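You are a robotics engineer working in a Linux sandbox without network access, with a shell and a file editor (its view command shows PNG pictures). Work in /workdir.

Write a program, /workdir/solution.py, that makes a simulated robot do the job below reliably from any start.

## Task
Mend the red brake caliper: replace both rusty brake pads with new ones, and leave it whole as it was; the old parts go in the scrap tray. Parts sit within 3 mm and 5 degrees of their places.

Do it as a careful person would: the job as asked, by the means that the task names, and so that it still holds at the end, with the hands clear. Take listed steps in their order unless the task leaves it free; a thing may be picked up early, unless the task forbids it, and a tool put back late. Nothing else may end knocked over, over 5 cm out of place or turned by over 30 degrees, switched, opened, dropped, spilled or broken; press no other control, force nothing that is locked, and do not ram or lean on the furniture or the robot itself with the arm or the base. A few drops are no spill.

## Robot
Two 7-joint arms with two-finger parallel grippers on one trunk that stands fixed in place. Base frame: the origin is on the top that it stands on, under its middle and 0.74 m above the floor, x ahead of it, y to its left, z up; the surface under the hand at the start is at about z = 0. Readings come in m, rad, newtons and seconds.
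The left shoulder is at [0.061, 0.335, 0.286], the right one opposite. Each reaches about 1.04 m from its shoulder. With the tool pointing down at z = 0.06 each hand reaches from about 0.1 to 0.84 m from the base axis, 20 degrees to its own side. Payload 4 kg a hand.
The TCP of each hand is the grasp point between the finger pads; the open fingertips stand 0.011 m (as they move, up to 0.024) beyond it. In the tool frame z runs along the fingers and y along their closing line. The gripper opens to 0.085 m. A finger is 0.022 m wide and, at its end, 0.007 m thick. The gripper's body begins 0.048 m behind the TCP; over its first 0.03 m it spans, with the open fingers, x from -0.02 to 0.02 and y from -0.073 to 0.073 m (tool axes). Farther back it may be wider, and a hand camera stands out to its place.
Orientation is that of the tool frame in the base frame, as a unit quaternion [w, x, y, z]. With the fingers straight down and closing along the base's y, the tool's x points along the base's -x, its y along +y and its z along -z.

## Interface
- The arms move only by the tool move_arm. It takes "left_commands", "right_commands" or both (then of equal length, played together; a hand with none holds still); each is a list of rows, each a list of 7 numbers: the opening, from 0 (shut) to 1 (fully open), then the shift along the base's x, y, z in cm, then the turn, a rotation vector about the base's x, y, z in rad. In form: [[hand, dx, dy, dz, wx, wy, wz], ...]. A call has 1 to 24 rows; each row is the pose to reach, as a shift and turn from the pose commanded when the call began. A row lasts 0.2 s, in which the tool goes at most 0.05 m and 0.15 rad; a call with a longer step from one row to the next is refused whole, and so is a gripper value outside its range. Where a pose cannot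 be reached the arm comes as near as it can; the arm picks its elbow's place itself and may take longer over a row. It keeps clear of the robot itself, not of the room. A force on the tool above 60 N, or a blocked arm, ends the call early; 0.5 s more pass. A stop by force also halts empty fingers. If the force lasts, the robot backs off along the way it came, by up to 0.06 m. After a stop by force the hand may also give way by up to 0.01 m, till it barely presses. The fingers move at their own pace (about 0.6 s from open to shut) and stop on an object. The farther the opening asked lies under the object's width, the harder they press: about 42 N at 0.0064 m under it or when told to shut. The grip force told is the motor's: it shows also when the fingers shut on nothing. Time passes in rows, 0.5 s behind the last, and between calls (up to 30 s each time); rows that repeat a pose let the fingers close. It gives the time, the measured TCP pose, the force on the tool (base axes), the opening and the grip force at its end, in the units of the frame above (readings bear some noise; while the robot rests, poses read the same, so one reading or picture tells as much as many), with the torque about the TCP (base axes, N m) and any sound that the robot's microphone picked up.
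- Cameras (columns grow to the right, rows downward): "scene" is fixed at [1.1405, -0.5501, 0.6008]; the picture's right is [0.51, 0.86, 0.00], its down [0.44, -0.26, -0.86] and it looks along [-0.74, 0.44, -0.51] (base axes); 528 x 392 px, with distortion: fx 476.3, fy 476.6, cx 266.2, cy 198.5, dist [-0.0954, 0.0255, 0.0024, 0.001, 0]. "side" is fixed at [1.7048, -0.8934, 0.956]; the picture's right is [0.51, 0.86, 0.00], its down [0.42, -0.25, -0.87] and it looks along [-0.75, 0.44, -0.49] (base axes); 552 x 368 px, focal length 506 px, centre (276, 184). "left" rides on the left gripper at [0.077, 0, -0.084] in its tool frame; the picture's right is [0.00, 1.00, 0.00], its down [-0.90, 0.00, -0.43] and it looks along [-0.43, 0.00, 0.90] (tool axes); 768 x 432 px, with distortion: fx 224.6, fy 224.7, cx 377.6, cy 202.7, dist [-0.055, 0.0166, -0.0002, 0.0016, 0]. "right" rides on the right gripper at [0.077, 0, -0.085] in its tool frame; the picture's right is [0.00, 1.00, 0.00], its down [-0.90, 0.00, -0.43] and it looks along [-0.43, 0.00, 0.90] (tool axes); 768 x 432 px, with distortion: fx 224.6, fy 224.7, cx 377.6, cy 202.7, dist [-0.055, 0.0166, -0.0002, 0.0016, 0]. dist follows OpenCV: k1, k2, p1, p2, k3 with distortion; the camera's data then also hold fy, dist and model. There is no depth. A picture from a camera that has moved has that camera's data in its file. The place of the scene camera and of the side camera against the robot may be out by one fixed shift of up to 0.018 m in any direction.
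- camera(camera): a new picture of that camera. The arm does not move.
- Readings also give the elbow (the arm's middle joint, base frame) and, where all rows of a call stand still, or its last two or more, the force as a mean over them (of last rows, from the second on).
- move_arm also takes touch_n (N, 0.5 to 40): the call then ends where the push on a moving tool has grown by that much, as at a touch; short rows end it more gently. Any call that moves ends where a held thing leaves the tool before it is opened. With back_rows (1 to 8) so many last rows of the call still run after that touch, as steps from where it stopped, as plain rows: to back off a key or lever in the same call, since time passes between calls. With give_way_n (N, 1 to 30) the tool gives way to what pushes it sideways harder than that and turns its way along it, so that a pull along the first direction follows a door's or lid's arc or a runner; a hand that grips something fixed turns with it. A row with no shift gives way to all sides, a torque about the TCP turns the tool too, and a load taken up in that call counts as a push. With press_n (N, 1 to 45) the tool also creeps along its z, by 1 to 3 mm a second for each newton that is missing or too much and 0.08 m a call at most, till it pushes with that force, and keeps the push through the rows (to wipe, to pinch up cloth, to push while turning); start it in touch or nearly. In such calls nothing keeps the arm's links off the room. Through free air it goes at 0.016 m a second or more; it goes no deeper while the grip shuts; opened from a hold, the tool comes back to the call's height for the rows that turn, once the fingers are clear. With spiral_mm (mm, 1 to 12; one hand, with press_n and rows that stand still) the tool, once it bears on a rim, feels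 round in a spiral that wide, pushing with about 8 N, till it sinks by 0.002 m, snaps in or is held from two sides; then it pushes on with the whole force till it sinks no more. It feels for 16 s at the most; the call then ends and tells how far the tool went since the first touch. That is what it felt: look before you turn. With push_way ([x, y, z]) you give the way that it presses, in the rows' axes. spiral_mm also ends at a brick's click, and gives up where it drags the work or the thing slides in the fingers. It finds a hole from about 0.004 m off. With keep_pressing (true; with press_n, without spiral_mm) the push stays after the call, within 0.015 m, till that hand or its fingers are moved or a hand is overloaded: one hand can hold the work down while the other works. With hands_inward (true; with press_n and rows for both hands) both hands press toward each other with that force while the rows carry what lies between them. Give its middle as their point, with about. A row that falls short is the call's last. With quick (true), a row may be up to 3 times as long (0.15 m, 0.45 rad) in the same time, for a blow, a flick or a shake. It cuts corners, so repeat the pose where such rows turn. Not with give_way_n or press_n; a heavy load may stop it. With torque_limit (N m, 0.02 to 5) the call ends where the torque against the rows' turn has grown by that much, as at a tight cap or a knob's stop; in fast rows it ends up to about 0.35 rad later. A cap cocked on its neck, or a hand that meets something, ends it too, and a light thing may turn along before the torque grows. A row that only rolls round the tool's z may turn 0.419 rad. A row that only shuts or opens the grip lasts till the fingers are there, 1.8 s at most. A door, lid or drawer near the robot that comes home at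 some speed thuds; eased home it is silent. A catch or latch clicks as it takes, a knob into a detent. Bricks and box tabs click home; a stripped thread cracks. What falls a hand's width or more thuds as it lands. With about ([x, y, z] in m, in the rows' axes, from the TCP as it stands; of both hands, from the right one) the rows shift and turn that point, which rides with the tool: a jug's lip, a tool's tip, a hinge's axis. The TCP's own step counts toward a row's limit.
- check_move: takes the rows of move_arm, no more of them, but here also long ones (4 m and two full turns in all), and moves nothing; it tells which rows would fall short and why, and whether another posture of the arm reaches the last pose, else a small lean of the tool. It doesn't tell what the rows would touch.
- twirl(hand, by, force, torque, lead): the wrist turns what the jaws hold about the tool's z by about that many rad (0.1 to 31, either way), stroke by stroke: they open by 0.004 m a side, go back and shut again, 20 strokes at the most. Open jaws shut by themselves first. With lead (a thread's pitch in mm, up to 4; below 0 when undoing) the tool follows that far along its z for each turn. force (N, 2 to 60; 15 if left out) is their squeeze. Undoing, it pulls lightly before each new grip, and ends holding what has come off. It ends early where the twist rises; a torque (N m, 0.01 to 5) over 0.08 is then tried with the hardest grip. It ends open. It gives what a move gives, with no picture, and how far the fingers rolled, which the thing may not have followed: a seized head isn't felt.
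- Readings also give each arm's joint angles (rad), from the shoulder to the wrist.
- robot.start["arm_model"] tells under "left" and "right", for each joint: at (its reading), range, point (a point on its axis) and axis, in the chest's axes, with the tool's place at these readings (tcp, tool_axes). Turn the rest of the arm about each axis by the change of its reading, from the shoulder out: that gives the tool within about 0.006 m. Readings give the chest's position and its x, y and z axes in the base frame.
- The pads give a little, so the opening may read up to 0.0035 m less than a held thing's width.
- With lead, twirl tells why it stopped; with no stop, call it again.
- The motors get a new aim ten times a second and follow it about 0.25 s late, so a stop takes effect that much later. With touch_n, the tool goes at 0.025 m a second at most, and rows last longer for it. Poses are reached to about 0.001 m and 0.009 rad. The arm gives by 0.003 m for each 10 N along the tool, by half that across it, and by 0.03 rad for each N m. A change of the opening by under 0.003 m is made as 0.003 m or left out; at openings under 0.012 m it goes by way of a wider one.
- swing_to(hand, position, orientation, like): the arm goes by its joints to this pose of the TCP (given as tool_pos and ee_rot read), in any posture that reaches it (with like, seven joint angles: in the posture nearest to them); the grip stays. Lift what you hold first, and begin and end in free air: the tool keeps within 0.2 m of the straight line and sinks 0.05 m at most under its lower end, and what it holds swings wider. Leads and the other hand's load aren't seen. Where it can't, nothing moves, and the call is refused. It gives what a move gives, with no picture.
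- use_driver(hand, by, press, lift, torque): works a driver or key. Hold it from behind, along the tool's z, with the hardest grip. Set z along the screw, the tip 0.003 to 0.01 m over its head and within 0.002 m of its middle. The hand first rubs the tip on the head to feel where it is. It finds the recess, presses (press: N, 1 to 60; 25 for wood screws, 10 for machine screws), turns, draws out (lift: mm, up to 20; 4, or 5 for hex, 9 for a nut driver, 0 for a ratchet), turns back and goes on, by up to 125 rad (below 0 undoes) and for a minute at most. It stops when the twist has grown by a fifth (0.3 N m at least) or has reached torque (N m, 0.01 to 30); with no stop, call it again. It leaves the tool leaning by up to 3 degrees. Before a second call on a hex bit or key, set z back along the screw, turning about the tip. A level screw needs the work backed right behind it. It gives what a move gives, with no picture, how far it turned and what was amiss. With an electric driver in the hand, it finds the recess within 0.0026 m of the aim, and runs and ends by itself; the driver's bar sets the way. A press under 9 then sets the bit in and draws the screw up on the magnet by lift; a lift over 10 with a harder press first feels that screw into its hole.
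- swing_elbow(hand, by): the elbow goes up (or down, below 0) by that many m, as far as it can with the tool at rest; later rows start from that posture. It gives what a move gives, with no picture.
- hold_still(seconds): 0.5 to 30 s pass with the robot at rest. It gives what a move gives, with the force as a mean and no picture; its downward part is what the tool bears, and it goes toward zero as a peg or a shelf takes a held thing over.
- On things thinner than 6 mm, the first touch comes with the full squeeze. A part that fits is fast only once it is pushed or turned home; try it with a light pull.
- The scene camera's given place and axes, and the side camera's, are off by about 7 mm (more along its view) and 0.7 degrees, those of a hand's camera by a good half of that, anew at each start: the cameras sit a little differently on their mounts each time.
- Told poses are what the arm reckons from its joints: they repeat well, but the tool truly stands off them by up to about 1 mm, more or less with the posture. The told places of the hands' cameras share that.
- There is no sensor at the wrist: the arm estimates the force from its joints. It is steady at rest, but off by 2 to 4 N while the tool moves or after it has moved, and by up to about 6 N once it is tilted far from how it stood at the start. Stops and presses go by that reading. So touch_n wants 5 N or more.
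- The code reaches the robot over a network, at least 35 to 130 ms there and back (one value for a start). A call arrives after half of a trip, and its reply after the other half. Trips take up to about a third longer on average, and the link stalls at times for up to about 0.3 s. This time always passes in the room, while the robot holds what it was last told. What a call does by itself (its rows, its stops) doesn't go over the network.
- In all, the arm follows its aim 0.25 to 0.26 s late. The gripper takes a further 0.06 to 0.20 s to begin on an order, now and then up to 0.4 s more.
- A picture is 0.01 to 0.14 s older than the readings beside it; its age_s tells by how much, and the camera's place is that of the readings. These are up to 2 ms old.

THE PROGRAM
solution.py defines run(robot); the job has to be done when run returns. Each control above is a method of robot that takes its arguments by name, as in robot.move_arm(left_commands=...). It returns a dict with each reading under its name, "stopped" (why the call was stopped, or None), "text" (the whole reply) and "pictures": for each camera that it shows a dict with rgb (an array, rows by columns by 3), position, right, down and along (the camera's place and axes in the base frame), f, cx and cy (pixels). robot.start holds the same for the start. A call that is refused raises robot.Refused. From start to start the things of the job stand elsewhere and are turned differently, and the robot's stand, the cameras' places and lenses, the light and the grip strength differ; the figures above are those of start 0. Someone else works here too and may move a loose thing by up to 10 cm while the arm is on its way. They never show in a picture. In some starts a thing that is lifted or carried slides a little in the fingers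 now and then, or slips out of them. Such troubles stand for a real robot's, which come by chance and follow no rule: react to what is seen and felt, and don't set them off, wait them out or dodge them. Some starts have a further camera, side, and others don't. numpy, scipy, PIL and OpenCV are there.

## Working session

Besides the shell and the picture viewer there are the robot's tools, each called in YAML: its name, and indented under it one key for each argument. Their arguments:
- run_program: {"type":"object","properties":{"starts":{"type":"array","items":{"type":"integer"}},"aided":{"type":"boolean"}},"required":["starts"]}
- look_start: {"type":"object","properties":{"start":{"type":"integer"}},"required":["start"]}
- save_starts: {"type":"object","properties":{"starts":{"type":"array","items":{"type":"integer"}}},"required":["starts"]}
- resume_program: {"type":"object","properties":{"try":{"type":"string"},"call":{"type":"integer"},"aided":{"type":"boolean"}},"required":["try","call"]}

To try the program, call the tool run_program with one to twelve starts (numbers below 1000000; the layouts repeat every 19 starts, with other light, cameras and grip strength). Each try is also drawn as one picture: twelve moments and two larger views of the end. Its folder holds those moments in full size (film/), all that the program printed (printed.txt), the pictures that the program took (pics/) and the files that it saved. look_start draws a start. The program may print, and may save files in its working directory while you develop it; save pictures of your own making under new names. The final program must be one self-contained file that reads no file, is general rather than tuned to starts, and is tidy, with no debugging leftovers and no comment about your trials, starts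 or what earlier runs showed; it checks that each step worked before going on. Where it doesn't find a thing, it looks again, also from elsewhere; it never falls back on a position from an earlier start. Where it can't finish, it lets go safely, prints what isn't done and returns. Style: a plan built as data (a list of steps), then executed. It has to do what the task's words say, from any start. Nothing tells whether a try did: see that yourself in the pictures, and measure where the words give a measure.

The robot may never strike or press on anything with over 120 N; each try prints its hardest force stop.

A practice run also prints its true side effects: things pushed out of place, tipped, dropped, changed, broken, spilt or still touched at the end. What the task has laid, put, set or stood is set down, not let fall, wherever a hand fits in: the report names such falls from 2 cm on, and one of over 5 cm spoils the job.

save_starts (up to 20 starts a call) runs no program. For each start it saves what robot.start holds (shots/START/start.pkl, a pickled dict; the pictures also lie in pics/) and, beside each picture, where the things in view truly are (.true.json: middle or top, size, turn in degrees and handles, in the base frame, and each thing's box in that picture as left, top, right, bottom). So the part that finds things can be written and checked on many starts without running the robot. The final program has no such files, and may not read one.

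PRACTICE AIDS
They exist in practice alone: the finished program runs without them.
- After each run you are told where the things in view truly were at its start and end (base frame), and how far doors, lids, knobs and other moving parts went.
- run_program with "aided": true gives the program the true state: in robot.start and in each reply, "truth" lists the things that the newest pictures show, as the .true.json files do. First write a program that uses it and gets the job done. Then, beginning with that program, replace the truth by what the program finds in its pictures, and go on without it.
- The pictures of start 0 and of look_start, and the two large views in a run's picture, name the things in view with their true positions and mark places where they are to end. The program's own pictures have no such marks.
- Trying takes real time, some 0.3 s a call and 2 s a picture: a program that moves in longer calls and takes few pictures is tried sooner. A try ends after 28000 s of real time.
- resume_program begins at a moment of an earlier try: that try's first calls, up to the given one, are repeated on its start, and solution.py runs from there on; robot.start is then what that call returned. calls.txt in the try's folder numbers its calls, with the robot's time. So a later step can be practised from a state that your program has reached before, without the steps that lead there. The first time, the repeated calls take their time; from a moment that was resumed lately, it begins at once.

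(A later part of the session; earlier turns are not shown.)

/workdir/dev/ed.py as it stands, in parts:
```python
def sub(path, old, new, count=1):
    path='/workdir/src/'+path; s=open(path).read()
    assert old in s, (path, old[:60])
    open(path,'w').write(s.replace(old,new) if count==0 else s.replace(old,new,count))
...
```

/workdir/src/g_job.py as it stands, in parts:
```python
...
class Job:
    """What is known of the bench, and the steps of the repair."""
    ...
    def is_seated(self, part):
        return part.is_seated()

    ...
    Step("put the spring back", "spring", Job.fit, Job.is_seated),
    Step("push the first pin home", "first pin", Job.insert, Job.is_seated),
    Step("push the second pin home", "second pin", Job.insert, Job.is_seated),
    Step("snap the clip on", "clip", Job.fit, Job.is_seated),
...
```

```bash
cd /workdir && sed -n 258,276p src/g_job.py && cat src/e_bench.py
```

```text
    # Moving the parts

    def take(self, part, grip):
        """Picks the part up; if it lies loose, after a last look at it from just above."""
        worker, planned = self.worker, part.pose
        if worker.held:
            return
        if not part.is_seated():
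            worker.hand.opening = Hand.WIDE
            worker.go(hover(part.pose @ grip.pose))
            views, others = [worker.picture()], self.bench.others(part)
            search(part, views, others, [planned], np.eye(3), 6 * FLAT, self.bench.is_bare)
            if best_fit(part, views, others, [planned, part.pose], 3 * FLAT) < 0.35 or not part.is_at(planned, 6, 8):
                raise Mishap(f"the {part.name} is not where it was")
            part.pose = planned
        worker.grasp(part, grip)
        worker.lift()

    def put_aside(self, part):


# ---------------------------------------------------------------------------------------- bench

class Bench:
    """What stands where.

    Whatever is neither bare wood nor a known thing counts as a hill. Amid the wood it has upright
    sides, and is the higher the broader it is.
    """

    CELL, HALF, HILL = 5, 1100, 290

    def __init__(self, body, things):
        self.body, self.things = body, [body, *things]
        line = np.arange(-self.HALF, self.HALF, self.CELL, float)
        self.grid = np.stack(np.meshgrid(line, line, [0], indexing="ij"), -1)[:, :, 0]
        self.wood = self.bare = self.free = np.zeros(self.grid.shape[:2], bool)
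        self.hills = np.full(self.free.shape, self.HILL)

    def cells(self, points):
        cells = np.clip(np.rint((points[..., :2] + self.HALF) / self.CELL), 0, len(self.grid) - 1).astype(int)
        return cells[..., 0], cells[..., 1]

    def others(self, *things):
        return [thing for thing in self.things if thing.pose is not None and thing not in things]

    def is_bare(self, points, camera):
        """Whether the points lie on bare wood, with no hill between them and the camera."""
        ways = np.linspace(points, camera, 12)[1:-2]
        return self.bare[self.cells(points)] & np.all(ways[..., 2] >= self.hills[self.cells(ways)], 0)

    def distance(self, mask):
        """For each cell of the mask, how far it is to the nearest cell outside it."""
        return cv2.distanceTransform(mask.astype(np.uint8), cv2.DIST_L2, 5) * self.CELL

    def cover(self, groups):
        """The cells within the convex outlines of groups of points."""
        mask = np.zeros(self.free.shape, np.uint8)
        for points in filter(len, groups):
            cv2.fillConvexPoly(mask, cv2.convexHull(np.ascontiguousarray(np.int32(self.cells(points)[::-1]).T)), 1)
        return mask > 0

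    def footprints(self, things):
        return self.cover(apply(thing.pose, thing.corners) for thing in things)

    def paint(self, view, colour, height=0):
        """Where on a level plane the view shows the colour; not a number where it shows nothing."""
        plane = self.grid + [0, 0, height]
        pixels, depth = view.project(plane)
        near = view.shows(pixels) & (depth > 0) & (norm(plane - view.pose[:3, 3], axis=-1) < 3 * view.pose[2, 3])
        column, row = np.rint(pixels[near]).astype(int).T
        painted = np.full(self.free.shape, np.nan, np.float32)
        painted[near] = likeness(view.tones[row, column], colour)
        return painted

    def widen(self, mask, things):
        """The mask with the footprints of the things, and without small gaps."""
        mask = mask | (self.distance(~self.footprints(things)) < 15)
        return cv2.morphologyEx(np.uint8(mask), cv2.MORPH_CLOSE, np.ones((5, 5))) > 0

    def learn(self, views):
        """Takes as bare the wood that the views show and that under known things; around the robot it is free, too."""
        for view in views:
            wood = cv2.morphologyEx(np.uint8(self.paint(view, "wood") > 0.5), cv2.MORPH_OPEN, np.ones((3, 3)))
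            self.wood = self.wood | (wood > 0)
        self.bare = self.widen(self.bare | self.wood, self.others(self.body))
        self.free = self.widen(self.bare, [self.body])
        gaps = self.distance(~self.free & self.cover([self.grid[self.wood]]))
        walls = np.minimum(20 * gaps, 4 * cv2.dilate(gaps, np.ones((25, 25))))
        self.hills = np.minimum(np.maximum(walls, 2.5 * self.distance(~self.free)), self.HILL)

    def slope(self, place):
        """Takes the hills around a place as leaning back, the way a sign does."""
        self.learn([])
        near = norm(self.grid - place, axis=-1) < 200
        self.hills[near] = np.minimum(self.hills, 2.5 * self.distance(~self.free))[near]

    def patches(self, thing, marks, count=3):
        """Poses at which the thing's footprint covers a patch of marks that has none around it."""
        middle, half, merits = len(self.grid) // 2, thing.corners[:, :2].max(0), []
        near = self.grid[middle - 30:middle + 31, middle - 30:middle + 31]
        for yaw in range(0, 180, 10):
            beyond = (np.abs(apply(turn("z", -yaw), near)[..., :2]) - half).max(-1)
            inside, around = beyond < -5, (beyond > 10) & (beyond < 30)
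            merits.append(cv2.filter2D(np.float32(marks), -1, inside / inside.sum() - 2 * around / around.sum()))
        yaws, merit = 10 * np.argmax(merits, 0), np.max(merits, 0)
        for _ in range(count):
            cell = np.unravel_index(merit.argmax(), merit.shape)
            merit[norm(self.grid - self.grid[cell], axis=-1) < 100] = -np.inf
            yield shift(*self.grid[cell]) @ turn("z", yaws[cell])

    def clearance(self, points, things, margins=0, hilly=True, far=40):
        """How far each point is from the bench and, less its margin, from the things; negative inside them."""
        flat = points.reshape(-1, 3)
        room = np.full(len(flat), float(far))
        for thing in things:
            local, low, high = apply(inv(thing.pose), flat), thing.corners.min(0), thing.corners.max(0)
            near = np.flatnonzero(np.all((local > low - far) & (local < high + far), 1))
            for solid in thing.solids if len(near) else ():
                room[near] = np.minimum(room[near], (local[near] @ solid.planes[:, :3].T + solid.planes[:, 3]).max(1))
        heights = points[..., 2] - hilly * self.hills[self.cells(points)]
        return np.minimum(room.reshape(heights.shape) - margins, heights)

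    def landing(self, part, pose, fall):
        """Where the part comes to rest if it sinks straight down from about that pose, or None if not so soon."""
        poses = raised(pose, np.arange(-fall, 10, 0.25))
        free = self.clearance(apply(poses, part.hull), self.others(part), hilly=False).min(1) > -0.1
        return poses[np.flatnonzero(~free)[-1] + 1] if free[-1] and not free.all() else None

    def spots(self, part, rest, near, shoulder):
        """Poses within reach in which the part would rest well clear of everything, and a cost for each."""
        openness, reach = self.distance(self.free), norm(self.grid[..., :2] - shoulder[:2], axis=-1)
        room = np.minimum(openness - 25, self.distance(~self.footprints(self.others(part))))
        own_side = (np.abs(self.grid[..., 1] - shoulder[1]) < 480) & (self.grid[..., 0] > shoulder[0] - 100)
        places = self.grid[::4, ::4][((room > 30) & (reach < 900) & own_side)[::4, ::4]]
        ways = np.linspace(places, near, 16)[:12]
        costs = (norm(ways[0, :, :2] - near[:2], axis=1) / 150 + np.maximum(reach[self.cells(places)] - 780, 0) / 80
                 + np.maximum(130 - openness[self.cells(ways)].min(0), 0) / 50)
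        best = np.argsort(costs)[:600]
        turns = np.array([turn("z", yaw) @ rest @ twin for yaw in range(0, 360, 15) for twin in part.TWINS])
        poses = (np.array([shift(*place) for place in places[best]]).reshape(-1, 1, 4, 4) @ turns).reshape(-1, 4, 4)
        least = room[self.cells(apply(poses, part.hull))].min(1)
        costs = np.repeat(costs[best], len(turns)) + np.clip(50 - least, 0, None) / 20
        return poses[least > 18], costs[least > 18]


# ---------------------------------------------------------------------------------------- parts

# The tool's pose in the part's frame, the part's width there, the opening to come with, how far the
# hand may stay above that pose, a cost, and whether the part can be put into the caliper like that.
Grip = namedtuple("Grip", "pose width opening rise cost exact", defaults=[False])

# The way into a seat as offsets from it, the height from which on the part has entered, the force that
# then takes it home, the height and the sound that tell so, and how many catches a grip on it bears.
Entry = namedtuple("Entry", "way entered force landed sound tries")

# Where to try next, across the seat, when a part catches.
TRIMS = (0, 0), (0, 0), (0, 1.5), (0, -1.5), (-1.2, 0), (1.2, 0), (-0.6, 2.8), (-0.6, -2.8)


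def reach_for(point, lean, yaw, depth):
    """A tool pose that comes down on the point, which ends up depth beyond its centre point."""
    return shift(*point) @ lean @ turn("z", yaw) @ DOWN @ shift(z=-depth)


class Part(Thing):
    """A loose thing with its ways to be held and to lie, the handiest one first.

    TWINS are the turns that leave it looking the same, LEANS are the turns from which it falls into the
    handiest way, and MERIT is how well it has to match the pictures.
    """

    TWINS, LEANS, MERIT = (np.eye(4),), (), 0.8

    def __init__(self, name, solids, grips, rests):
        super().__init__(name, solids)
        self.seat, self.trims, self.been = None, itertools.cycle(TRIMS), []
        self.grips = [grip._replace(pose=twin @ grip.pose) for grip in grips for twin in self.TWINS]
        self.rests, self.leans = [*map(self.on_bench, rests)], [*map(self.on_bench, self.LEANS)]
        self.lies = self.rests[:1] + self.leans + self.rests[1:]
        self.hull = np.vstack([self.skin[0][::8], self.corners[ConvexHull(self.corners).vertices]])

    def on_bench(self, lie):
        return shift(*-apply(lie, self.middle)[:2], -apply(lie, self.corners)[:, 2].min()) @ lie

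    def bench_grips(self, rests, tilt):
        """The grips that clear the bench in one of the rests and lean no more than tilt, each also as it sits then."""
        for rest, twin, grip in itertools.product(rests, self.TWINS, self.grips):
            tool = rest @ twin @ grip.pose
            rise = max(1.5 - apply(tool, hand_points(grip.width))[:, 2].min(), 0)
            if rise < grip.rise + 1 and -tool[2, 2] > np.cos(np.radians(tilt)):
                yield grip, grip._replace(pose=inv(rest @ twin) @ raised(tool, rise))

    def touches(self):
        """Ways to put the shut fingers on the top of the part."""
        tops = apply(self.pose, self.skin[0][self.skin[1] @ self.pose[2, :3] > 0.7])
        leans = ("x", 0), *itertools.product("xy", (-20, 20, -38, 38))
        return [Grip(inv(self.pose) @ reach_for(top, turn("z", yaw) @ turn(*lean), 0, 27), 0, 0, 0,
                     norm(top - self.centre) / 20 + abs(lean[1]) / 20, False)
                for top in tops[::len(tops) // 12 + 1] for yaw in range(0, 360, 30) for lean in leans]

    def visits(self, places):
        """A cost for each place, by how often the part has had to be moved on from there."""
        return sum(3 * (norm(places[:, :2] - been[:2], axis=1) < 40) for been in self.been)

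    def way_out(self):
        """The shift that frees the part before it can be lifted."""
        return np.eye(4)

    def is_at(self, pose, millimetres, degrees):
        return any(norm(apply(pose @ twin, self.middle) - self.centre) < millimetres
                   and norm(gap(pose @ twin, self.pose)[3:]) < np.radians(degrees) for twin in self.TWINS)

    def is_seated(self):
        return self.is_at(self.seat, 2.2, 4.5)

    def targets(self):
        """The ways to bring the part to its seat, each as the poses to pass, and their costs; best is as it sat."""
        return [[self.seat @ twin] for twin in self.TWINS], 5 * np.arange(len(self.TWINS))

    def doubles(self):
        """The poses in which the part would look much the same as it does now."""
        return [self.pose]

    def toppled(self):
        """The part turned about its middle onto each of its rests, with the degrees it takes, nearest first."""
        results = []
        for twin, rest in itertools.product(self.TWINS, self.rests):
            up = self.pose[:3, :3] @ (twin @ inv(rest))[:3, 2]
            axis, angle = np.cross(up, [0, 0, 1]), np.arccos(np.clip(up[2], -1, 1))
            tilt = nudge([0, 0, 0, *axis / (norm(axis) + 1e-9) * angle])
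            results.append((shift(*self.centre) @ tilt @ shift(*-self.centre) @ self.pose, np.degrees(angle)))
        return sorted(results, key=lambda result: result[1])


class Pad(Part):
    """It is fitted by its top, entering clear of the caliper's bosses and then sliding down along them.

    Otherwise it can be held by the faces of its side, an ear or a corner, or across its edges.
    """

    MERIT = 0.55
    ENTRY = Entry([(4, 0, 72), (4, 0, 52), (-0.4, 0, 52)], entered=24, force=18, landed=15, sound="", tries=1)

    def __init__(self, name, colour, thickness):
        grips = [Grip(reach_for((thickness / 2, 0, 40), turn("x", lean), yaw, 17), thickness, thickness + 11, 3,
                      abs(lean) / 20, True)
                 for lean in (0, -5, 5, -12, 12) for yaw in (90, -90)]
        grips += [Grip(reach_for((width / 2, s * y, z), turn("x", -s * lean), yaw, depth), width, width + 11, 3, cost)
                  for y, z, width, depth, cost, leans in ((22, 28, thickness, 12, 2, (45, 90, 135)),
                                                          (27, 57, 5, 18, 3, range(-45, 91, 22)),
                                                          (27, 10, thickness, 17, 3, range(68, 181, 22)))
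                  for s in SIDES for lean in leans for yaw in (90, -90)]
        grips += [Grip(reach_for((4, 0, 34), turn("y", lean), yaw, 7), 76, Hand.WIDE, 13, 1.5)
                  for lean in (0, -20, 20, -45, 45, -65, 65, -90, 90, -115, 115, -135, 135) for yaw in (0, 180)]
        super().__init__(name, pad_shape(colour, thickness), grips, [np.eye(4), turn("y", 90), turn("y", -90)])


class Clip(Part):
    """It is fitted by the edges of its tab; otherwise it can be held by the ends of its bar or by its faces."""

    TWINS = np.eye(4), turn("z", 180)
    ENTRY = Entry([(-1.5, 0, 30), (-1.5, 0, 19), (0, 0, 19)], entered=12, force=40, landed=12, sound="snap", tries=8)

    def __init__(self, name):
        def rise(lean):
            return min(12, 5 + abs(lean - 90) // 7)

        grips = [Grip(reach_for((0, 0, 8), turn("y", -lean), yaw, 19), 20, 27, rise(lean), cost + (yaw != 0), lean < 40)
                 for lean, cost in ((30, 0), (20, 0.8), (45, 0.4), (0, 1), (65, 2), (90, 2), (120, 2))
                 for yaw in (0, 180)]
        grips += [Grip(reach_for((0, 0, -8), turn("y", -lean), yaw, 12), 72, 82, rise(lean), 3)
                  for lean in range(0, 181, 30) for yaw in (0, 180)]
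        grips += [Grip(reach_for((0, y, z), turn("x", lean), yaw, 17), width, width + 12, 3, 3.5)
                  for y, z, width, leans in ((0, 9, 6, range(-60, 61, 30)), (-27, -7, 2, range(30, 181, 30)))
                  for lean in leans for yaw in (90, -90)]
        super().__init__(name, clip_shape(), grips, [turn("y", 90)])


class Spring(Part):
    """It is fitted by its knob; otherwise it can be held by the ends or the edges of its long arm."""

    TWINS, LEANS, MERIT = (np.eye(4), turn("z", 180)), (turn("y", 35), turn("y", 55)), 1.1
    ENTRY = Entry([(0, 0, 30), (0, 0, 12)], entered=0, force=0, landed=1.8, sound="", tries=8)

    def __init__(self, name):
        grips = [Grip(reach_for((0, 0, 16), turn("z", yaw) @ turn("y", lean), 0, 18), 14, 26, 3,
                      abs(lean) / 20 + yaw / 180, abs(lean) < 30)
                 for yaw in (0, 90) for lean in (0, -20, 20, -45, 45)]
        grips += [Grip(reach_for((0, 0, 8), turn("y", lean), yaw, 12), 71, 83, 5, 2.5)
                  for lean in range(0, 181, 15) for yaw in (0, 180)]
        grips += [Grip(reach_for((0, 24, 7.5), turn("x", lean), yaw, 17), 16, 28, 3, 3.5)
                  for lean in range(-210, 31, 30) for yaw in (90, -90)]
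        super().__init__(name, spring_shape(), grips, [np.eye(4), turn("y", 143.3), turn("y", 180)])

    def lodgings(self):
        """The poses that the spring can have on the pads when it has tipped about its short arm."""
        return [self.seat @ shift(0, y, 10) @ turn("x", side * tip) @ shift(z=-5.5)
                for y in (-4, 0, 4) for side in SIDES for tip in (38, 54)]


class Pin(Part):
    """Being round, it is always reckoned as turned so that its y axis is level.

    While it stands far out, it can tilt in the outer hole, whose middle lies HOLE along its seat.
    """

    LEANS = turn("y", -45), turn("y", 45)
    ROLLS = 0, -12, 12, -22, 22, -30, 30
    HOLE = 30.6

    def __init__(self, name):
        grips = [grip._replace(cost=grip.cost + cost, rise=7)
                 for station, cost in ((3, 0), (14, 0.6)) for grip in self.grips_at(station, 6, (0,))]
        grips += [Grip(grip.pose, width, width + 8, 7, grip.cost / 2 + 1.5 + abs(station - 15) / 30)
                  for station, width in ((45, 11), (23, 6), (0, 6), (-20, 6), (-38, 6))
                  for grip in self.grips_at(station, width, (0, -24, 24, -45, 45), (0, -18, 18, -38, 38), 18)]
        super().__init__(name, pin_shape(), grips, [turn("y", -PIN_SLOPE)])
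        self.pushed_from = np.inf

    @staticmethod
    def grips_at(station, width, rolls=ROLLS, pitches=(0, -15, 15), depth=17):
        return [Grip(reach_for((station, 0, 0), turn("x", roll) @ turn("y", pitch), yaw, depth), width, width + 15, 0,
                     abs(roll) / 20 + abs(pitch) / 15 + (yaw == 0) / 4, True)
                for roll in rolls for pitch in pitches for yaw in (180, 0)]

    def unroll(self, up=(0, 0, 1)):
        _, y, z = np.array(up) @ self.pose[:3, :3]
        self.pose = self.pose @ turn("x", np.degrees(np.arctan2(-y, z)))

    def stand_out(self):
        """How far the pin stands out of its seat, or None if it is not in that hole."""
        along, *aside = apply(inv(self.pose) @ self.seat, (self.HOLE, 0, 0))
        return self.HOLE - along if along > -57.5 and norm(aside) < 6 and norm(self.tilts()) < 45 else None

    def tilts(self):
        """By how many degrees the head droops and points aside."""
        x, y, z = self.pose[:3, 0] @ self.seat[:3, :3]
        return np.degrees(np.arctan2([-z, y], x))

    def in_hole(self, out, droop=0, aside=0):
        return self.seat @ shift(self.HOLE) @ turn("z", aside) @ turn("y", droop) @ shift(out - self.HOLE)

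    def way_out(self):
        depth, *aside = apply(inv(self.seat) @ self.pose, (-52, 0, 0))
        return shift(*self.pose[:3, 0] * (43 - depth)) if 0 < depth < 39 and norm(aside) < 6 else np.eye(4)

    def stroke(self, start, end, swing, roll=0):
        """The poses that the pin passes when it is worked along its hole."""
        return [self.in_hole(out) @ turn("x", roll + angle) for out in (start, end) for angle in (0, -swing, swing)]

    def targets(self):
        return [self.stroke(97, 50, 14, roll) for roll in self.ROLLS], np.abs(self.ROLLS) / 20

    def lodgings(self):
        """The poses that the pin can have in its hole."""
        tilts = list(itertools.product(range(-36, 37, 3), repeat=2))
        return [self.in_hole(out, *tilt) for out in range(0, 88, 2) for tilt in tilts
                if norm(tilt) <= np.interp(out, [30, 70, 82], [0, 6, 38])]

    def is_at(self, pose, millimetres, degrees):
        return (norm(pose[:3, 3] - self.pose[:3, 3]) < millimetres
                and pose[:3, 0] @ self.pose[:3, 0] > np.cos(np.radians(degrees)))

    def is_seated(self):
        return self.is_at(self.seat, 1.5, 4.5)

    def doubles(self):
        self.unroll()
        return [self.pose @ shift(slide) @ turn("z", yaw) @ turn("y", slope)
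                for slide in range(-60, 61, 5) for yaw in (0, 180) for slope in range(-40, 41, 20)]

    def toppled(self):
        self.unroll()
        return super().toppled()


@cache
def hand_points(opening, spacing=5):
    """Points on the fingers, the camera, the box opposite to it and the wrist, in the tool's frame."""
    solids = hand_shape(opening)
    wrist = [Solid("hand", box((35, 100), both(25), (-112, -68))),
             Solid("hand", box((-55, -35), both(20), (-112, -98))),
             Solid("hand", lathe(2, (0, 0), (-80, 42), (-140, 50), (-330, 50))),
             Solid("hand", lathe(2, (0, 0), (-135, 70), (-185, 70)))]
    return np.vstack([*(solid.points for solid in solids + wrist), surface(solids[1::2], spacing)[0],
                      surface(solids[::2], 2.4 * spacing)[0], surface(wrist, 5.6 * spacing)[0]])
```

```bash
cd /workdir && cat src/d_arm.py src/f_worker.py
```

```text
# ------------------------------------------------------------------------------------------ arm

class Hand:
    """One arm, moved to absolute poses. Its postures are reckoned with the elbow straight up."""

    WIDE = 85

    def __init__(self, robot, side):
        self.robot, self.side = robot, side
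        model = robot.start["arm_model"][side]
        chest = frame(np.transpose(robot.start["chest axes"]), 1000 * np.array(robot.start["chest position"]))
        joints = apply(chest, 1000 * np.array(model["point"] + [model["tcp"]]))
        self.shoulder = np.r_[joints[0, :2], joints[1, 2]]
        self.links = norm(np.diff([self.shoulder, *joints[[3, 5, 7]]], axis=0), axis=1)
        sense = np.sign(model["axis"][0][2])
        self.senses = np.array([sense, 1, -sense, 1, -sense, 1, -sense])
        self.limits = np.array(model["range"])
        self.heard, self.troubles = "", []
        self.note(robot.start)
        self.aim, self.opening = self.pose, min(self.width, self.WIDE)
        self.mount = inv(self.pose) @ View(robot.start["pictures"][side]).pose

    def note(self, reply):
        w, x, y, z = reply[self.side + "_ee_rot"]
        self.pose = frame(Rotation.from_quat([x, y, z, w]).as_matrix(), 1000 * np.array(reply[self.side + "_tool_pos"]))
        self.width = 1000 * reply[self.side + "_width"]
        self.force, self.elbow = np.array(reply[self.side + "_force"]), 1000 * np.array(reply[self.side + "_elbow"])
        self.angles = np.array(reply[self.side + "_joint angles"]) * self.senses
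        self.stopped, self.text = reply["stopped"], reply["text"]
        self.heard += "".join(line for line in self.text.splitlines() if line.startswith("heard"))

    def picture(self):
        return self.robot.camera(camera=self.side)["pictures"][self.side]

    def posture(self, poses):
        """The joint angles for one pose or a stack of them, mirrored to be alike for both arms."""
        upper, fore, hand = self.links
        wrist = poses[..., :3, 3] - hand * poses[..., :3, 2] - self.shoulder
        span = np.clip(norm(wrist, axis=-1), upper - fore + 1, upper + fore)
        swing = np.arctan2(wrist[..., 1], wrist[..., 0])
        bend = np.arccos(np.clip((span ** 2 - upper ** 2 - fore ** 2) / (2 * upper * fore), -1, 1))
        lean = (np.arctan2(norm(wrist[..., :2], axis=-1), wrist[..., 2])
                - np.arctan2(fore * np.sin(bend), upper + fore * np.cos(bend)))
        forearm = Rotation.from_euler("ZY", np.c_[swing.ravel(), (lean + bend).ravel()]).inv().as_matrix()
        rest = forearm.reshape(*swing.shape, 3, 3) @ poses[..., :3, :3]
        roll = np.arctan2(rest[..., 1, 2], rest[..., 0, 2])
        over = np.abs(roll) > np.pi / 2
        pitch = np.arccos(np.clip(rest[..., 2, 2], -1, 1)) * np.where(over, -1, 1)
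        spin = np.arctan2(-rest[..., 2, 1], rest[..., 2, 0])
        return np.stack([swing, lean, 0 * lean, bend, wrap(roll + over * np.pi), pitch, wrap(spin + over * np.pi)], -1)

    def pose_at(self, angles):
        swing, lean, _, bend, roll, pitch, spin = np.degrees(angles)
        upper, fore, hand = self.links
        return (shift(*self.shoulder) @ turn("z", swing) @ turn("y", lean) @ shift(z=upper) @ turn("y", bend)
                @ shift(z=fore) @ turn("z", roll) @ turn("y", pitch) @ turn("z", spin + 180) @ shift(z=hand))

    def strain(self, poses):
        """A cost that grows toward the joints' ends and where things went wrong; infinite out of reach."""
        angles = self.posture(poses)
        room = np.minimum(angles - self.limits[:, 0], self.limits[:, 1] - angles) - [0, 0.2, 0, 0, 0, 0.1, 0.12]
        room[..., 0] = 1.85 - np.abs(angles[..., 0] - 0.22 * np.sign(self.shoulder[1]))
        room[..., 3] = np.minimum(angles[..., 3] - 0.25, self.limits[3, 1] - 0.05 - angles[..., 3])
        cost = (np.clip(1 - room / [0.6, 0.3, 0.3, 0.2, 0.3, 0.3, 0.5], 0, 1) ** 2).sum(-1)
        shunned = sum(np.maximum(1.5 - norm((poses - trouble) * [2, 2, 2, 0.015], axis=(-2, -1)), 0)
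                      for trouble in self.troubles)
        return np.where((room.min(-1) > 0) & (shunned < 3.5), cost + shunned, np.inf)

    def is_wound(self):
        """Whether the wrist has turned over or the elbow has sunk to the side."""
        swing, lean = np.degrees(self.posture(self.pose)[:2])
        elbow = self.shoulder + apply(turn("z", swing) @ turn("y", lean), (0, 0, self.links[0]))
        return abs(self.angles[4]) > 2.1 or norm(elbow - self.elbow) > 220

    def sweep(self, goal):
        """The poses on the way to the goal as the joints turn evenly. The wrist passes straight only unrolled."""
        start, end = self.posture(self.aim), self.posture(goal)
        if abs(start[5]) > 0.3 and abs(self.angles[4] - start[4]) > np.pi / 2:
            start[4:] = start[4] - np.pi * np.sign(start[4]), -start[5], start[6] + np.pi
        start[6] += 2 * np.pi * np.round((self.angles[4] + self.angles[6] - start[4] - start[6]) / (2 * np.pi))
        stations = np.linspace(start, end, 4)
        if start[5] * end[5] < 0:
            stations[1:3, 4:6] = (0, start[5]), (0, end[5])
        legs = [np.linspace(a, b, int(norm((b - a) * [25, 25, 0, 20, 10, 12, 9])) + 1, endpoint=False)
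                for a, b in zip(stations, stations[1:])]
        return [*map(self.pose_at, np.vstack(legs)), goal]

    def play(self, poses, **options):
        """Runs one row to each pose and tells whether that went without a stop."""
        for first in range(0, len(poses), 20):
            part = poses[first:first + 20]
            steps = [gap(self.aim, pose) / [10, 10, 10, 1, 1, 1] for pose in part]
            rows = [[self.opening / self.WIDE, *step.tolist()] for step in steps]
            self.note(self.robot.move_arm(**{self.side + "_commands": rows}, **options))
            self.aim = self.pose if self.stopped or "out of reach" in self.text else part[-1]
            if self.aim is not part[-1]:
                return False
        return True

    def move(self, *goals, pace=35, **options):
        """Goes straight from goal to goal, by at most pace a row."""
        rows = []
        for start, goal in zip((self.aim, *goals), goals):
            step = gap(start, goal)
            count = int(np.ceil(max(norm(step[:3]) / pace, norm(step[3:]) / 0.13)))
            rows += [blend(start, goal, k / count) for k in range(1, count + 1)]
        return self.play(rows or [self.aim], **options)

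    def settle(self, goal):
        """In free air, takes out what is left of the miss."""
        for _ in range(3):
            miss = gap(self.pose, goal)
            if norm(miss[:3]) < 0.6 and norm(miss[3:]) < 0.008:
                break
            self.aim = self.pose
            self.move(goal)

    def jaws(self, opening):
        self.opening = float(np.clip(opening, 0, self.WIDE))
        self.play([self.aim])

    def straighten(self):
        """Turns the hand about the wrist till it is nearly in line with the forearm, without letting it sink."""
        self.aim, wrist = self.pose, apply(self.pose, (0, 0, -self.links[2]))
        bend = Rotation.align_vectors([wrist - self.elbow], [self.pose[:3, 2]])[0].as_rotvec()
        poses = [shift(*wrist) @ nudge([0, 0, 0, *bend * share]) @ shift(*-wrist) @ self.pose
                 for share in (0.2, 0.4, 0.6, 0.8)]
        self.move(*(raised(pose, max(0, self.pose[2, 3] - pose[2, 3])) for pose in poses))

    def swing(self, goal):
        """Goes to the goal by the joints, ending with the elbow up; tells whether it could."""
        x, y, z, w = Rotation.from_matrix(goal[:3, :3]).as_quat().tolist()
        position, like = (goal[:3, 3] / 1000).tolist(), (self.posture(goal) * self.senses).tolist()
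        try:
            self.note(self.robot.swing_to(hand=self.side, position=position, orientation=[w, x, y, z], like=like))
        except self.robot.Refused:
            return False
        self.aim = self.pose
        return not self.stopped


# --------------------------------------------------------------------------------------- worker

Choice = namedtuple("Choice", "grip goal cost")


def back(poses):
    return poses @ shift(z=-25)


def hover(poses):
    """Where the tool waits before it comes to a pose, and after it has left it."""
    return raised(back(poses), 45)


class Worker:
    """The working arm and its camera, with the looks and moves that all steps are made of."""

    def __init__(self, hand, bench):
        self.hand, self.bench = hand, bench
        self.lens, self.wood = np.eye(4), None
        self.held = self.grip = None

    # Moving

    def room(self, poses, opening, *ignored, load=False, roughly=False):
        """How far the hand, and perhaps its load, stay from everything at each pose; the wrist wants a margin."""
        points = hand_points(round(opening), 25 if roughly else 5)
        if load and self.held:
            points = np.vstack([points, apply(inv(self.grip.pose), self.held.hull)])
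        margins = np.clip(-40 - points[:, 2], 0, 120) / 10
        return self.bench.clearance(apply(poses, points), self.bench.others(self.held, *ignored), margins).min(-1)

    def expect(self, went=True, otherwise="the arm was stopped"):
        """Checks that a move went through and that the load is still there."""
        if self.held:
            self.held.pose = self.hand.pose @ inv(self.grip.pose)
            if not self.is_holding():
                raise Mishap(f"the {self.held.name} slipped out of the fingers")
        if not went:
            raise Mishap(otherwise)

    def is_holding(self):
        return abs(self.hand.width - self.grip.width) < 3.5 and "left the tool" not in self.hand.text

    def route(self, goal):
        """A way to the goal that does not swing far out, and rises over whatever stands between."""
        path = np.array(self.hand.sweep(goal))
        outward = path[:, :2, 3] - self.hand.shoulder[:2]
        reach = norm(outward, axis=1, keepdims=True)
        path[:, :2, 3] -= outward * np.maximum(1 - reach[[0, -1]].max(initial=550) / reach, 0)
        lifts, tight = np.zeros(len(path)), np.arange(len(path))
        while len(tight) and lifts.max() < Bench.HILL:
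            rooms = self.room(raised(path[tight], lifts[tight]), self.hand.width, self.bench.body, load=True)
            tight = tight[rooms < 14]
            lifts[tight] += 12
        lifts = maximum_filter1d(lifts, 3)
        return *raised(path, np.minimum(np.maximum.accumulate(lifts), np.maximum.accumulate(lifts[::-1])[::-1])), goal

    def travel(self, goal):
        """Goes through free air and tells whether it got there; where the arm falls short, it tries anew."""
        hand = self.hand
        for attempt in range(3):
            if attempt > 1 or hand.is_wound():
                self.unwind()
            hand.move(*self.route(goal))
            self.expect()
            if hand.stopped:
                self.shun(goal, "the arm was stopped")
            there = norm(gap(hand.pose, goal) * [1, 1, 1, 100, 100, 100]) < 8
            if there and not hand.is_wound():
                break
            hand.aim = hand.pose
        if not there:
            hand.troubles.append(goal)
        return there

    def go(self, goal):
        self.expect(self.travel(goal), "the arm cannot get there")

    def shun(self, pose, reason):
        """Has the next attempt prefer other poses than this one."""
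        self.hand.troubles.append(pose)
        raise Mishap(reason)

    def feel(self, *goals, force=9, pace=5):
        """Moves gently and tells whether it got through. The force reading wavers, so a touch has to recur."""
        for goal in goals:
            for _ in range(4):
                start = self.hand.pose
                if self.hand.move(goal, pace=pace, touch_n=force):
                    break
                self.expect("out of reach" not in self.hand.text)
                if norm(gap(start, self.hand.pose)[:3]) < 4:
                    return False
                self.hand.move(blend(self.hand.pose, start, 2 / norm(gap(start, self.hand.pose)[:3])))
            else:
                return False
        self.expect()
        return True

    def unwind(self):
        """Draws the hand back and, high over the bench, brings the arm to its usual posture."""
        hand = self.hand
        hand.move(back(hand.aim), raised(back(hand.aim), max(0, 310 - hand.aim[2, 3])))
        if not hand.swing(self.home()):
            hand.straighten()
            hand.swing(hand.pose)
        self.expect()

    def home(self):
        """A pose high over the bench, at a comfortable distance from the shoulder."""
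        way = self.hand.pose[:2, 3] - self.hand.shoulder[:2]
        yaw = np.degrees(np.arctan2(way[1], way[0]))
        return shift(*self.hand.shoulder[:2], 350) @ turn("z", yaw) @ shift(420) @ turn("z", 180) @ DOWN

    # Looking

    def picture(self):
        view = View(self.hand.picture(), self.hand)
        self.wood = view.wood() if self.wood is None else self.wood
        view.tones -= self.wood
        view.pose = view.pose @ self.lens
        return view

    def viewpoints(self, target, distance, count, *ignored):
        """Tool poses from which the camera sees the target from so many sides."""
        sides = np.array(list(itertools.product(range(0, 360, 15), (65, 78, 52, 105, 118))))
        cameras = np.array([shift(*target) @ turn("z", azimuth) @ turn("y", elevation + 90) @ turn("z", 90)
                            for azimuth, elevation in sides]) @ shift(z=-distance)
        poses = cameras @ inv(self.hand.mount)
        sight = target + (cameras[:, None, :3, 3] - target) * np.linspace(25 / distance, 1, 20)[:, None]
        costs = (self.hand.strain(poses) + np.abs(sides[:, 1] - 65) / 30 + 3 * (sides[:, 1] > 90)
                 + 0.15 * np.abs(self.hand.posture(poses) - self.hand.posture(self.hand.aim)).sum(1)
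                 + 2 * (self.bench.clearance(sight, self.bench.others(self.held, *ignored)).min(1) < 0))
        costs[self.room(poses, self.hand.width if self.held else Hand.WIDE, load=True) < 15] = np.inf
        chosen, bearings = [], np.radians(sides[:, 0] + 180 * (sides[:, 1] > 90))
        while len(chosen) < count and np.isfinite(costs.min()):
            chosen.append(costs.argmin())
            apart = np.abs(wrap(bearings - bearings[chosen[-1]]))
            costs = costs + np.where(apart < 0.3, np.inf, 5 * np.maximum(1 - apart / min(2 * np.pi / count, 1.6), 0))
        return sorted(poses[chosen], key=lambda pose: self.hand.posture(pose)[6])

    def look(self, target, distance, count, *ignored):
        """Pictures of the target from several sides, from farther off if the arm cannot come that near."""
        if not self.held:
            self.hand.opening = Hand.WIDE
        for stretch in (1, 1.25, 1.6, 0.8, 2.2):
            poses = self.viewpoints(target, distance * stretch, count, *ignored)
            if len(poses) >= min(count, 2):
                break
        views = []
        for pose in poses:
            self.travel(pose)
            views.append(self.picture())
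        return views

    # Handling

    def reachable(self, part, pose, grips):
        """Those of the grips that can be had on the part at a pose, each just clear of what it lies on."""
        tools = pose @ np.array([grip.pose for grip in grips]).reshape(-1, 4, 4)
        costs = [grip.cost for grip in grips] + self.hand.strain(tools) + self.hand.strain(hover(tools))
        for k in np.argsort(costs)[:np.isfinite(costs).sum()]:
            grip, tries = grips[k], raised(tools[k], np.arange(grips[k].rise + 1))
            rooms = np.minimum(self.room(tries, grip.width, part), self.room(tries, grip.opening, part))
            tool = tries[np.argmax(rooms >= min(rooms.max(), 0.9))]
            if rooms.max() > 0.3 and self.room(np.array([back(tool), hover(tool)]), grip.opening, part).min() > 2:
                yield grip._replace(pose=inv(pose) @ tool, cost=costs[k])

    def pair(self, part, grips, goals, costs=0, loosely=False, is_good=None):
        """The grip and the goal that strain the arm least and bump into nothing, or None.

        The grips come by rising cost, and each goal is a series of poses that the part has to pass.
        Where it is set down loosely, the fingertips may touch a little before it does.
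        """
        best, goals, costs = Choice(None, None, np.inf), np.array(goals), costs + np.zeros(len(goals))
        for grip in grips if len(goals) else ():
            if grip.cost >= best.cost:
                break
            tools = raised(goals @ grip.pose, loosely * (grip.rise + 1))
            totals = grip.cost + costs + self.hand.strain(tools).max(1) + self.hand.strain(hover(tools[:, 0]))
            order = np.argsort(totals)[:(totals < best.cost).sum()]
            for k in order[self.room(tools[order, 0], grip.opening, part, roughly=True) > 1][:400]:
                leaving = np.array([tools[k, 0], back(tools[k, 0]), hover(tools[k, 0])])
                if self.room(leaving, grip.opening, part).min() > 1 and self.room(tools[k], grip.width, part).min() > 1:
                    if not is_good or is_good(goals[k, 0]):
                        best = Choice(grip, goals[k, 0], totals[k])
                        break
                    costs[k] = np.inf
        return best if best.grip else None

    def choose(self, part, grips, *goals):
        """Pairs a goal with a grip that can be had on the part where it is; in the hand, it keeps its grip."""
        return self.pair(part, [self.grip] if self.held else self.reachable(part, part.pose, grips), *goals)

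    def approach(self, pose):
        """Comes gently from above to a pose."""
        self.expect(self.hand.move(hover(pose)))
        if not self.feel(back(pose), pose @ shift(z=-2)):
            self.shun(pose, "the way down is blocked")
        self.hand.settle(pose)

    def grasp(self, part, grip):
        """Shuts the fingers on the part; on a flat one, with their tips down on the bench."""
        hand, pose = self.hand, part.pose @ grip.pose
        hand.opening = grip.opening
        self.go(hover(pose))
        hand.jaws(grip.opening)
        self.approach(pose)
        above = apply(pose, hand_points(round(grip.width)))[:, 2].min()
        if above < 4:
            hand.move(raised(pose, -above - 1), pace=1.5, touch_n=6)
        hand.jaws(0)
        miss = gap(np.eye(4), inv(pose) @ hand.pose) * [1, 0, 1, 0, 1, 0]
        self.held, self.grip = part, grip._replace(pose=grip.pose @ nudge(miss), cost=0)
        if not self.is_holding():
            self.shun(pose, f"the fingers missed the {part.name}")

    def lift(self):
        freed = self.held.way_out() @ self.hand.aim
        if not np.allclose(freed, self.hand.aim):
            self.feel(freed, force=25)
        goal = raised(self.hand.aim, 70)
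        self.expect(self.feel(goal, force=15, pace=8) or self.hand.move(goal, pace=4), f"the {self.held.name} is stuck")

    def release(self):
        """Opens the fingers and takes them away."""
        self.hand.jaws(self.grip.opening)
        self.held = None
        self.expect(self.hand.move(back(self.hand.aim), hover(self.hand.aim), pace=10))

    def set_down(self, goal):
        """Lowers the load onto the bench or the tray till it touches."""
        pose = goal @ self.grip.pose
        if self.feel(raised(pose, self.grip.rise + 5)):
            self.feel(raised(pose, -10), force=6, pace=2.5)
        self.expect(self.hand.pose[2, 3] < pose[2, 3] + 30, "the way down is blocked")
        self.release()

    def twist(self, axis, distance, lead, swing):
        """Works the held pin along its hole, turning it to and fro; gives how far the hand got."""
        hand, sense = self.hand, np.sign(distance)
        hold, last, trim, done = inv(axis) @ hand.aim, np.zeros(4), np.zeros(2), [0]
        while done[-1] < abs(distance) - 0.3 and (len(done) < 8 or done[-1] > done[-7] + 1):
            target = np.r_[sense * min(done[-1] + lead, abs(distance) + 2), trim, swing * (-1) ** len(done)]
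            count = max(3, int(np.ceil(abs(target[3] - last[3]) / 7)))
            stroke = np.linspace(last, target, count + 1)[1:]
            self.expect(hand.play([axis @ shift(*row[:3]) @ turn("x", row[3]) @ hold for row in stroke]))
            reached = (inv(axis) @ hand.pose @ inv(hold))[:3, 3]
            last, trim = target, np.clip(trim - 0.3 * reached[1:], -3, 3)
            done.append(sense * reached[0])
        self.expect(hand.move(axis @ shift(sense * done[-1]) @ hold))
        return done[-1]

    def shove(self, axis, distance):
        """Pushes against the axis with shut fingers, a little harder each time, till nothing gives."""
        hand, start = self.hand, self.hand.pose
        hold, trim, done, lag = inv(axis) @ hand.aim, np.zeros(2), 0, 0
        while done < distance + 3:
            ahead = min(done + min(lag + 8, 18), distance + 12)
            self.expect(hand.move(axis @ shift(-ahead, *trim) @ hold, pace=4))
            reached = gap(start, hand.pose)[:3] @ axis[:3, :3]
            if -reached[0] < done + 0.7 and lag > 7:
                break
            done, trim = -reached[0], np.clip(trim - 0.7 * reached[1:], -6, 6)
            lag = ahead - done
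        self.expect(hand.move(axis @ shift(5 - done) @ hold))
```

```bash
cd /workdir && sed -n 240,260p src/g_job.py && cat dev/build.sh && cat dev/sum.py && cat dev/mockall.sh
```

```text
        sinking = apply(raised(part.pose, -np.arange(40)), part.hull)
        room = self.bench.clearance(sinking, others, hilly=False).min(1)
        adrift = max(-sinking[0, :, 2].min(), -room[0] - 5, np.argmax(np.r_[room, 0] < 0.5), 4) - 4
        gain = search(part, views, others, [part.pose], np.eye(3), 0 * FREE, is_bare)[0]
        return Sight(fit + 2 * gain - adrift / 6, part.pose)

    def is_out(self, part):
        """Whether the part lies low, beside the caliper."""
        points = apply(inv(self.caliper.pose) @ part.pose, part.hull)
        return points[:, 2].min() < 8 and np.abs(points[:, :2]).max(1).min() > 70

    def is_scrapped(self, part):
        points = apply(inv(self.tray.pose) @ part.pose, part.hull)
        return np.all(np.abs(points[:, :2]) < (87, 67)) and points[:, 2].min() < 15

    def is_seated(self, part):
        return part.is_seated()

    # Moving the parts

    def take(self, part, grip):
#!/bin/bash
# usage: build.sh final | build.sh dev [UNTIL] [try step]
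cd /workdir; cat src/*.py > solution.py
if [ "$1" != final ]; then cat dev/hooks.py >> solution.py; echo "DROPS = ${DROPS:-0}; SLIDES = ${SLIDES:-0}; SEED = ${SEED:-0}; UNTIL = ${2:-None}; RESUME = ('$3', ${4:-0}, ${5:-0})" >> solution.py; fi
[ -n "$3" ] && python3 -c "import pickle;print('call',pickle.load(open('$3/step$4.pkl','rb'))['calls'])"
python3 -m py_compile solution.py
import sys,re,glob,os
import numpy as np
CAP=int(os.environ.get('CAP',4))
def vec(s): return np.array([float(x) for x in s.split()])
for d in [d for a in sys.argv[1:] for d in sorted(glob.glob(f'/workdir/runs/{a}*'),key=lambda d:(d.split('_start')[0],int(d.split('_start')[1])))]:
    L=open(d+'/log.txt').read().split('\n'); print('##',os.path.basename(d)); steps=[]; cur='survey'; grasps=0; n={}
    for l in L:
        if '=====' in l: steps.append(grasps); grasps=0; cur=l.split('===== ')[1].split(' cpu')[0]
        grasps+='grasped' in l
        m=re.search(r'err \[([^\]]*)\]',l); e=np.linalg.norm(vec(m.group(1))) if m else 0
        short=re.sub(r'\s+',' ',re.sub(r'ypr \[[^\]]*\]','',l))[:170]
        if any(k in l for k in ('MISHAP','REFUSED','Traceback','Error','slow','left the tool','thud','end cpu','force above','blocked')) or ('measure' in l and (e>2.5 or 'False' in l)) or (' hold ' in l and e>3):
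            n[cur]=n.get(cur,0)+1
            if n[cur]<=CAP or 'end cpu' in l: print('  ',cur[-14:],'|',short)
    print('   grasps',steps[1:]+[grasps])
#!/bin/bash
cd /workdir
(timeout 560 python3 -u dev/mock2.py 028_start133 027_start115 027_start116 026_start3 027_start118 026_start5 028_start139 027_start121 026_start8 > /tmp/a.txt 2>&1 & timeout 560 python3 -u dev/mock2.py 026_start9 026_start10 028_start144 027_start126 027_start127 028_start147 026_start15 027_start130 027_start132 > /tmp/b.txt 2>&1; wait)
cat /tmp/a.txt /tmp/b.txt | awk '/^##/{printf "\n%s ",$3} /^[a-z]/{step=$0} /^pull the clip/{getline; if($1=="none"){printf "NONE "; getline}; sub(/.*goal/,""); sub(/ z .*strain/,""); printf "%s",$0} /none|UNREACH|mast|GIVE|views|Error|MISHAP/{printf " | %s: %s %s",substr(step,length(step)-13),$1,substr($2,1,5)} /w 20/&&step~/snap/{printf " | clip c %s",$(NF-17)=="c"?$(NF-16):substr($0,index($0," c ")+3,3)} /^cpu/{printf " | %s",$0}' | sed -E 's/ +/ /g' | cut -c1-260; echo
```

```bash
cd /workdir && python3 - <<'EOF'
exec(open('/workdir/dev/ed.py').read())
sub('g_job.py','''    def is_seated(self, part):
        return part.is_seated()
''','''    def is_seated(self, part):
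        return part.is_seated()

    def is_home(self, pin):
        """Whether the pin sits in its seat, and was last pushed rather than twisted."""
        return pin.is_seated() and pin.pushed_from < np.inf
''')
sub('g_job.py','''"first pin", Job.insert, Job.is_seated)''','''"first pin", Job.insert, Job.is_home)''')
sub('g_job.py','''"second pin", Job.insert, Job.is_seated)''','''"second pin", Job.insert, Job.is_home)''')
EOF
dev/build.sh final && python3 dev/lint.py; cp solution.py dev/builds/solution_045.py; cp -r src dev/builds/src_045; tail -5 solution.py; grep -n "open(\|pickle\|truth\|import " solution.py; python3 -c "print([(s,s%19) for s in range(2000,2024)])"
```

```text
unused def run
    except (GiveUp, Mishap, robot.Refused) as reason:
        print(f"Stopped, because {reason}. Not done: {'; '.join(step.words for step in remaining)}.")
    finally:
        if job.worker:
            job.withdraw()
6:import itertools
7:from collections import namedtuple
8:from copy import copy
9:from functools import cache, cached_property
11:import cv2
12:import numpy as np
13:from numpy.linalg import inv, norm
14:from scipy.ndimage import maximum_filter1d
15:from scipy.spatial import ConvexHull
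16:from scipy.spatial.transform import Rotation
[(2000, 5), (2001, 6), (2002, 7), (2003, 8), (2004, 9), (2005, 10), (2006, 11), (2007, 12), (2008, 13), (2009, 14), (2010, 15), (2011, 16), (2012, 17), (2013, 18), (2014, 0), (2015, 1), (2016, 2), (2017, 3), (2018, 4), (2019, 5), (2020, 6), (2021, 7), (2022, 8), (2023, 9)]
```

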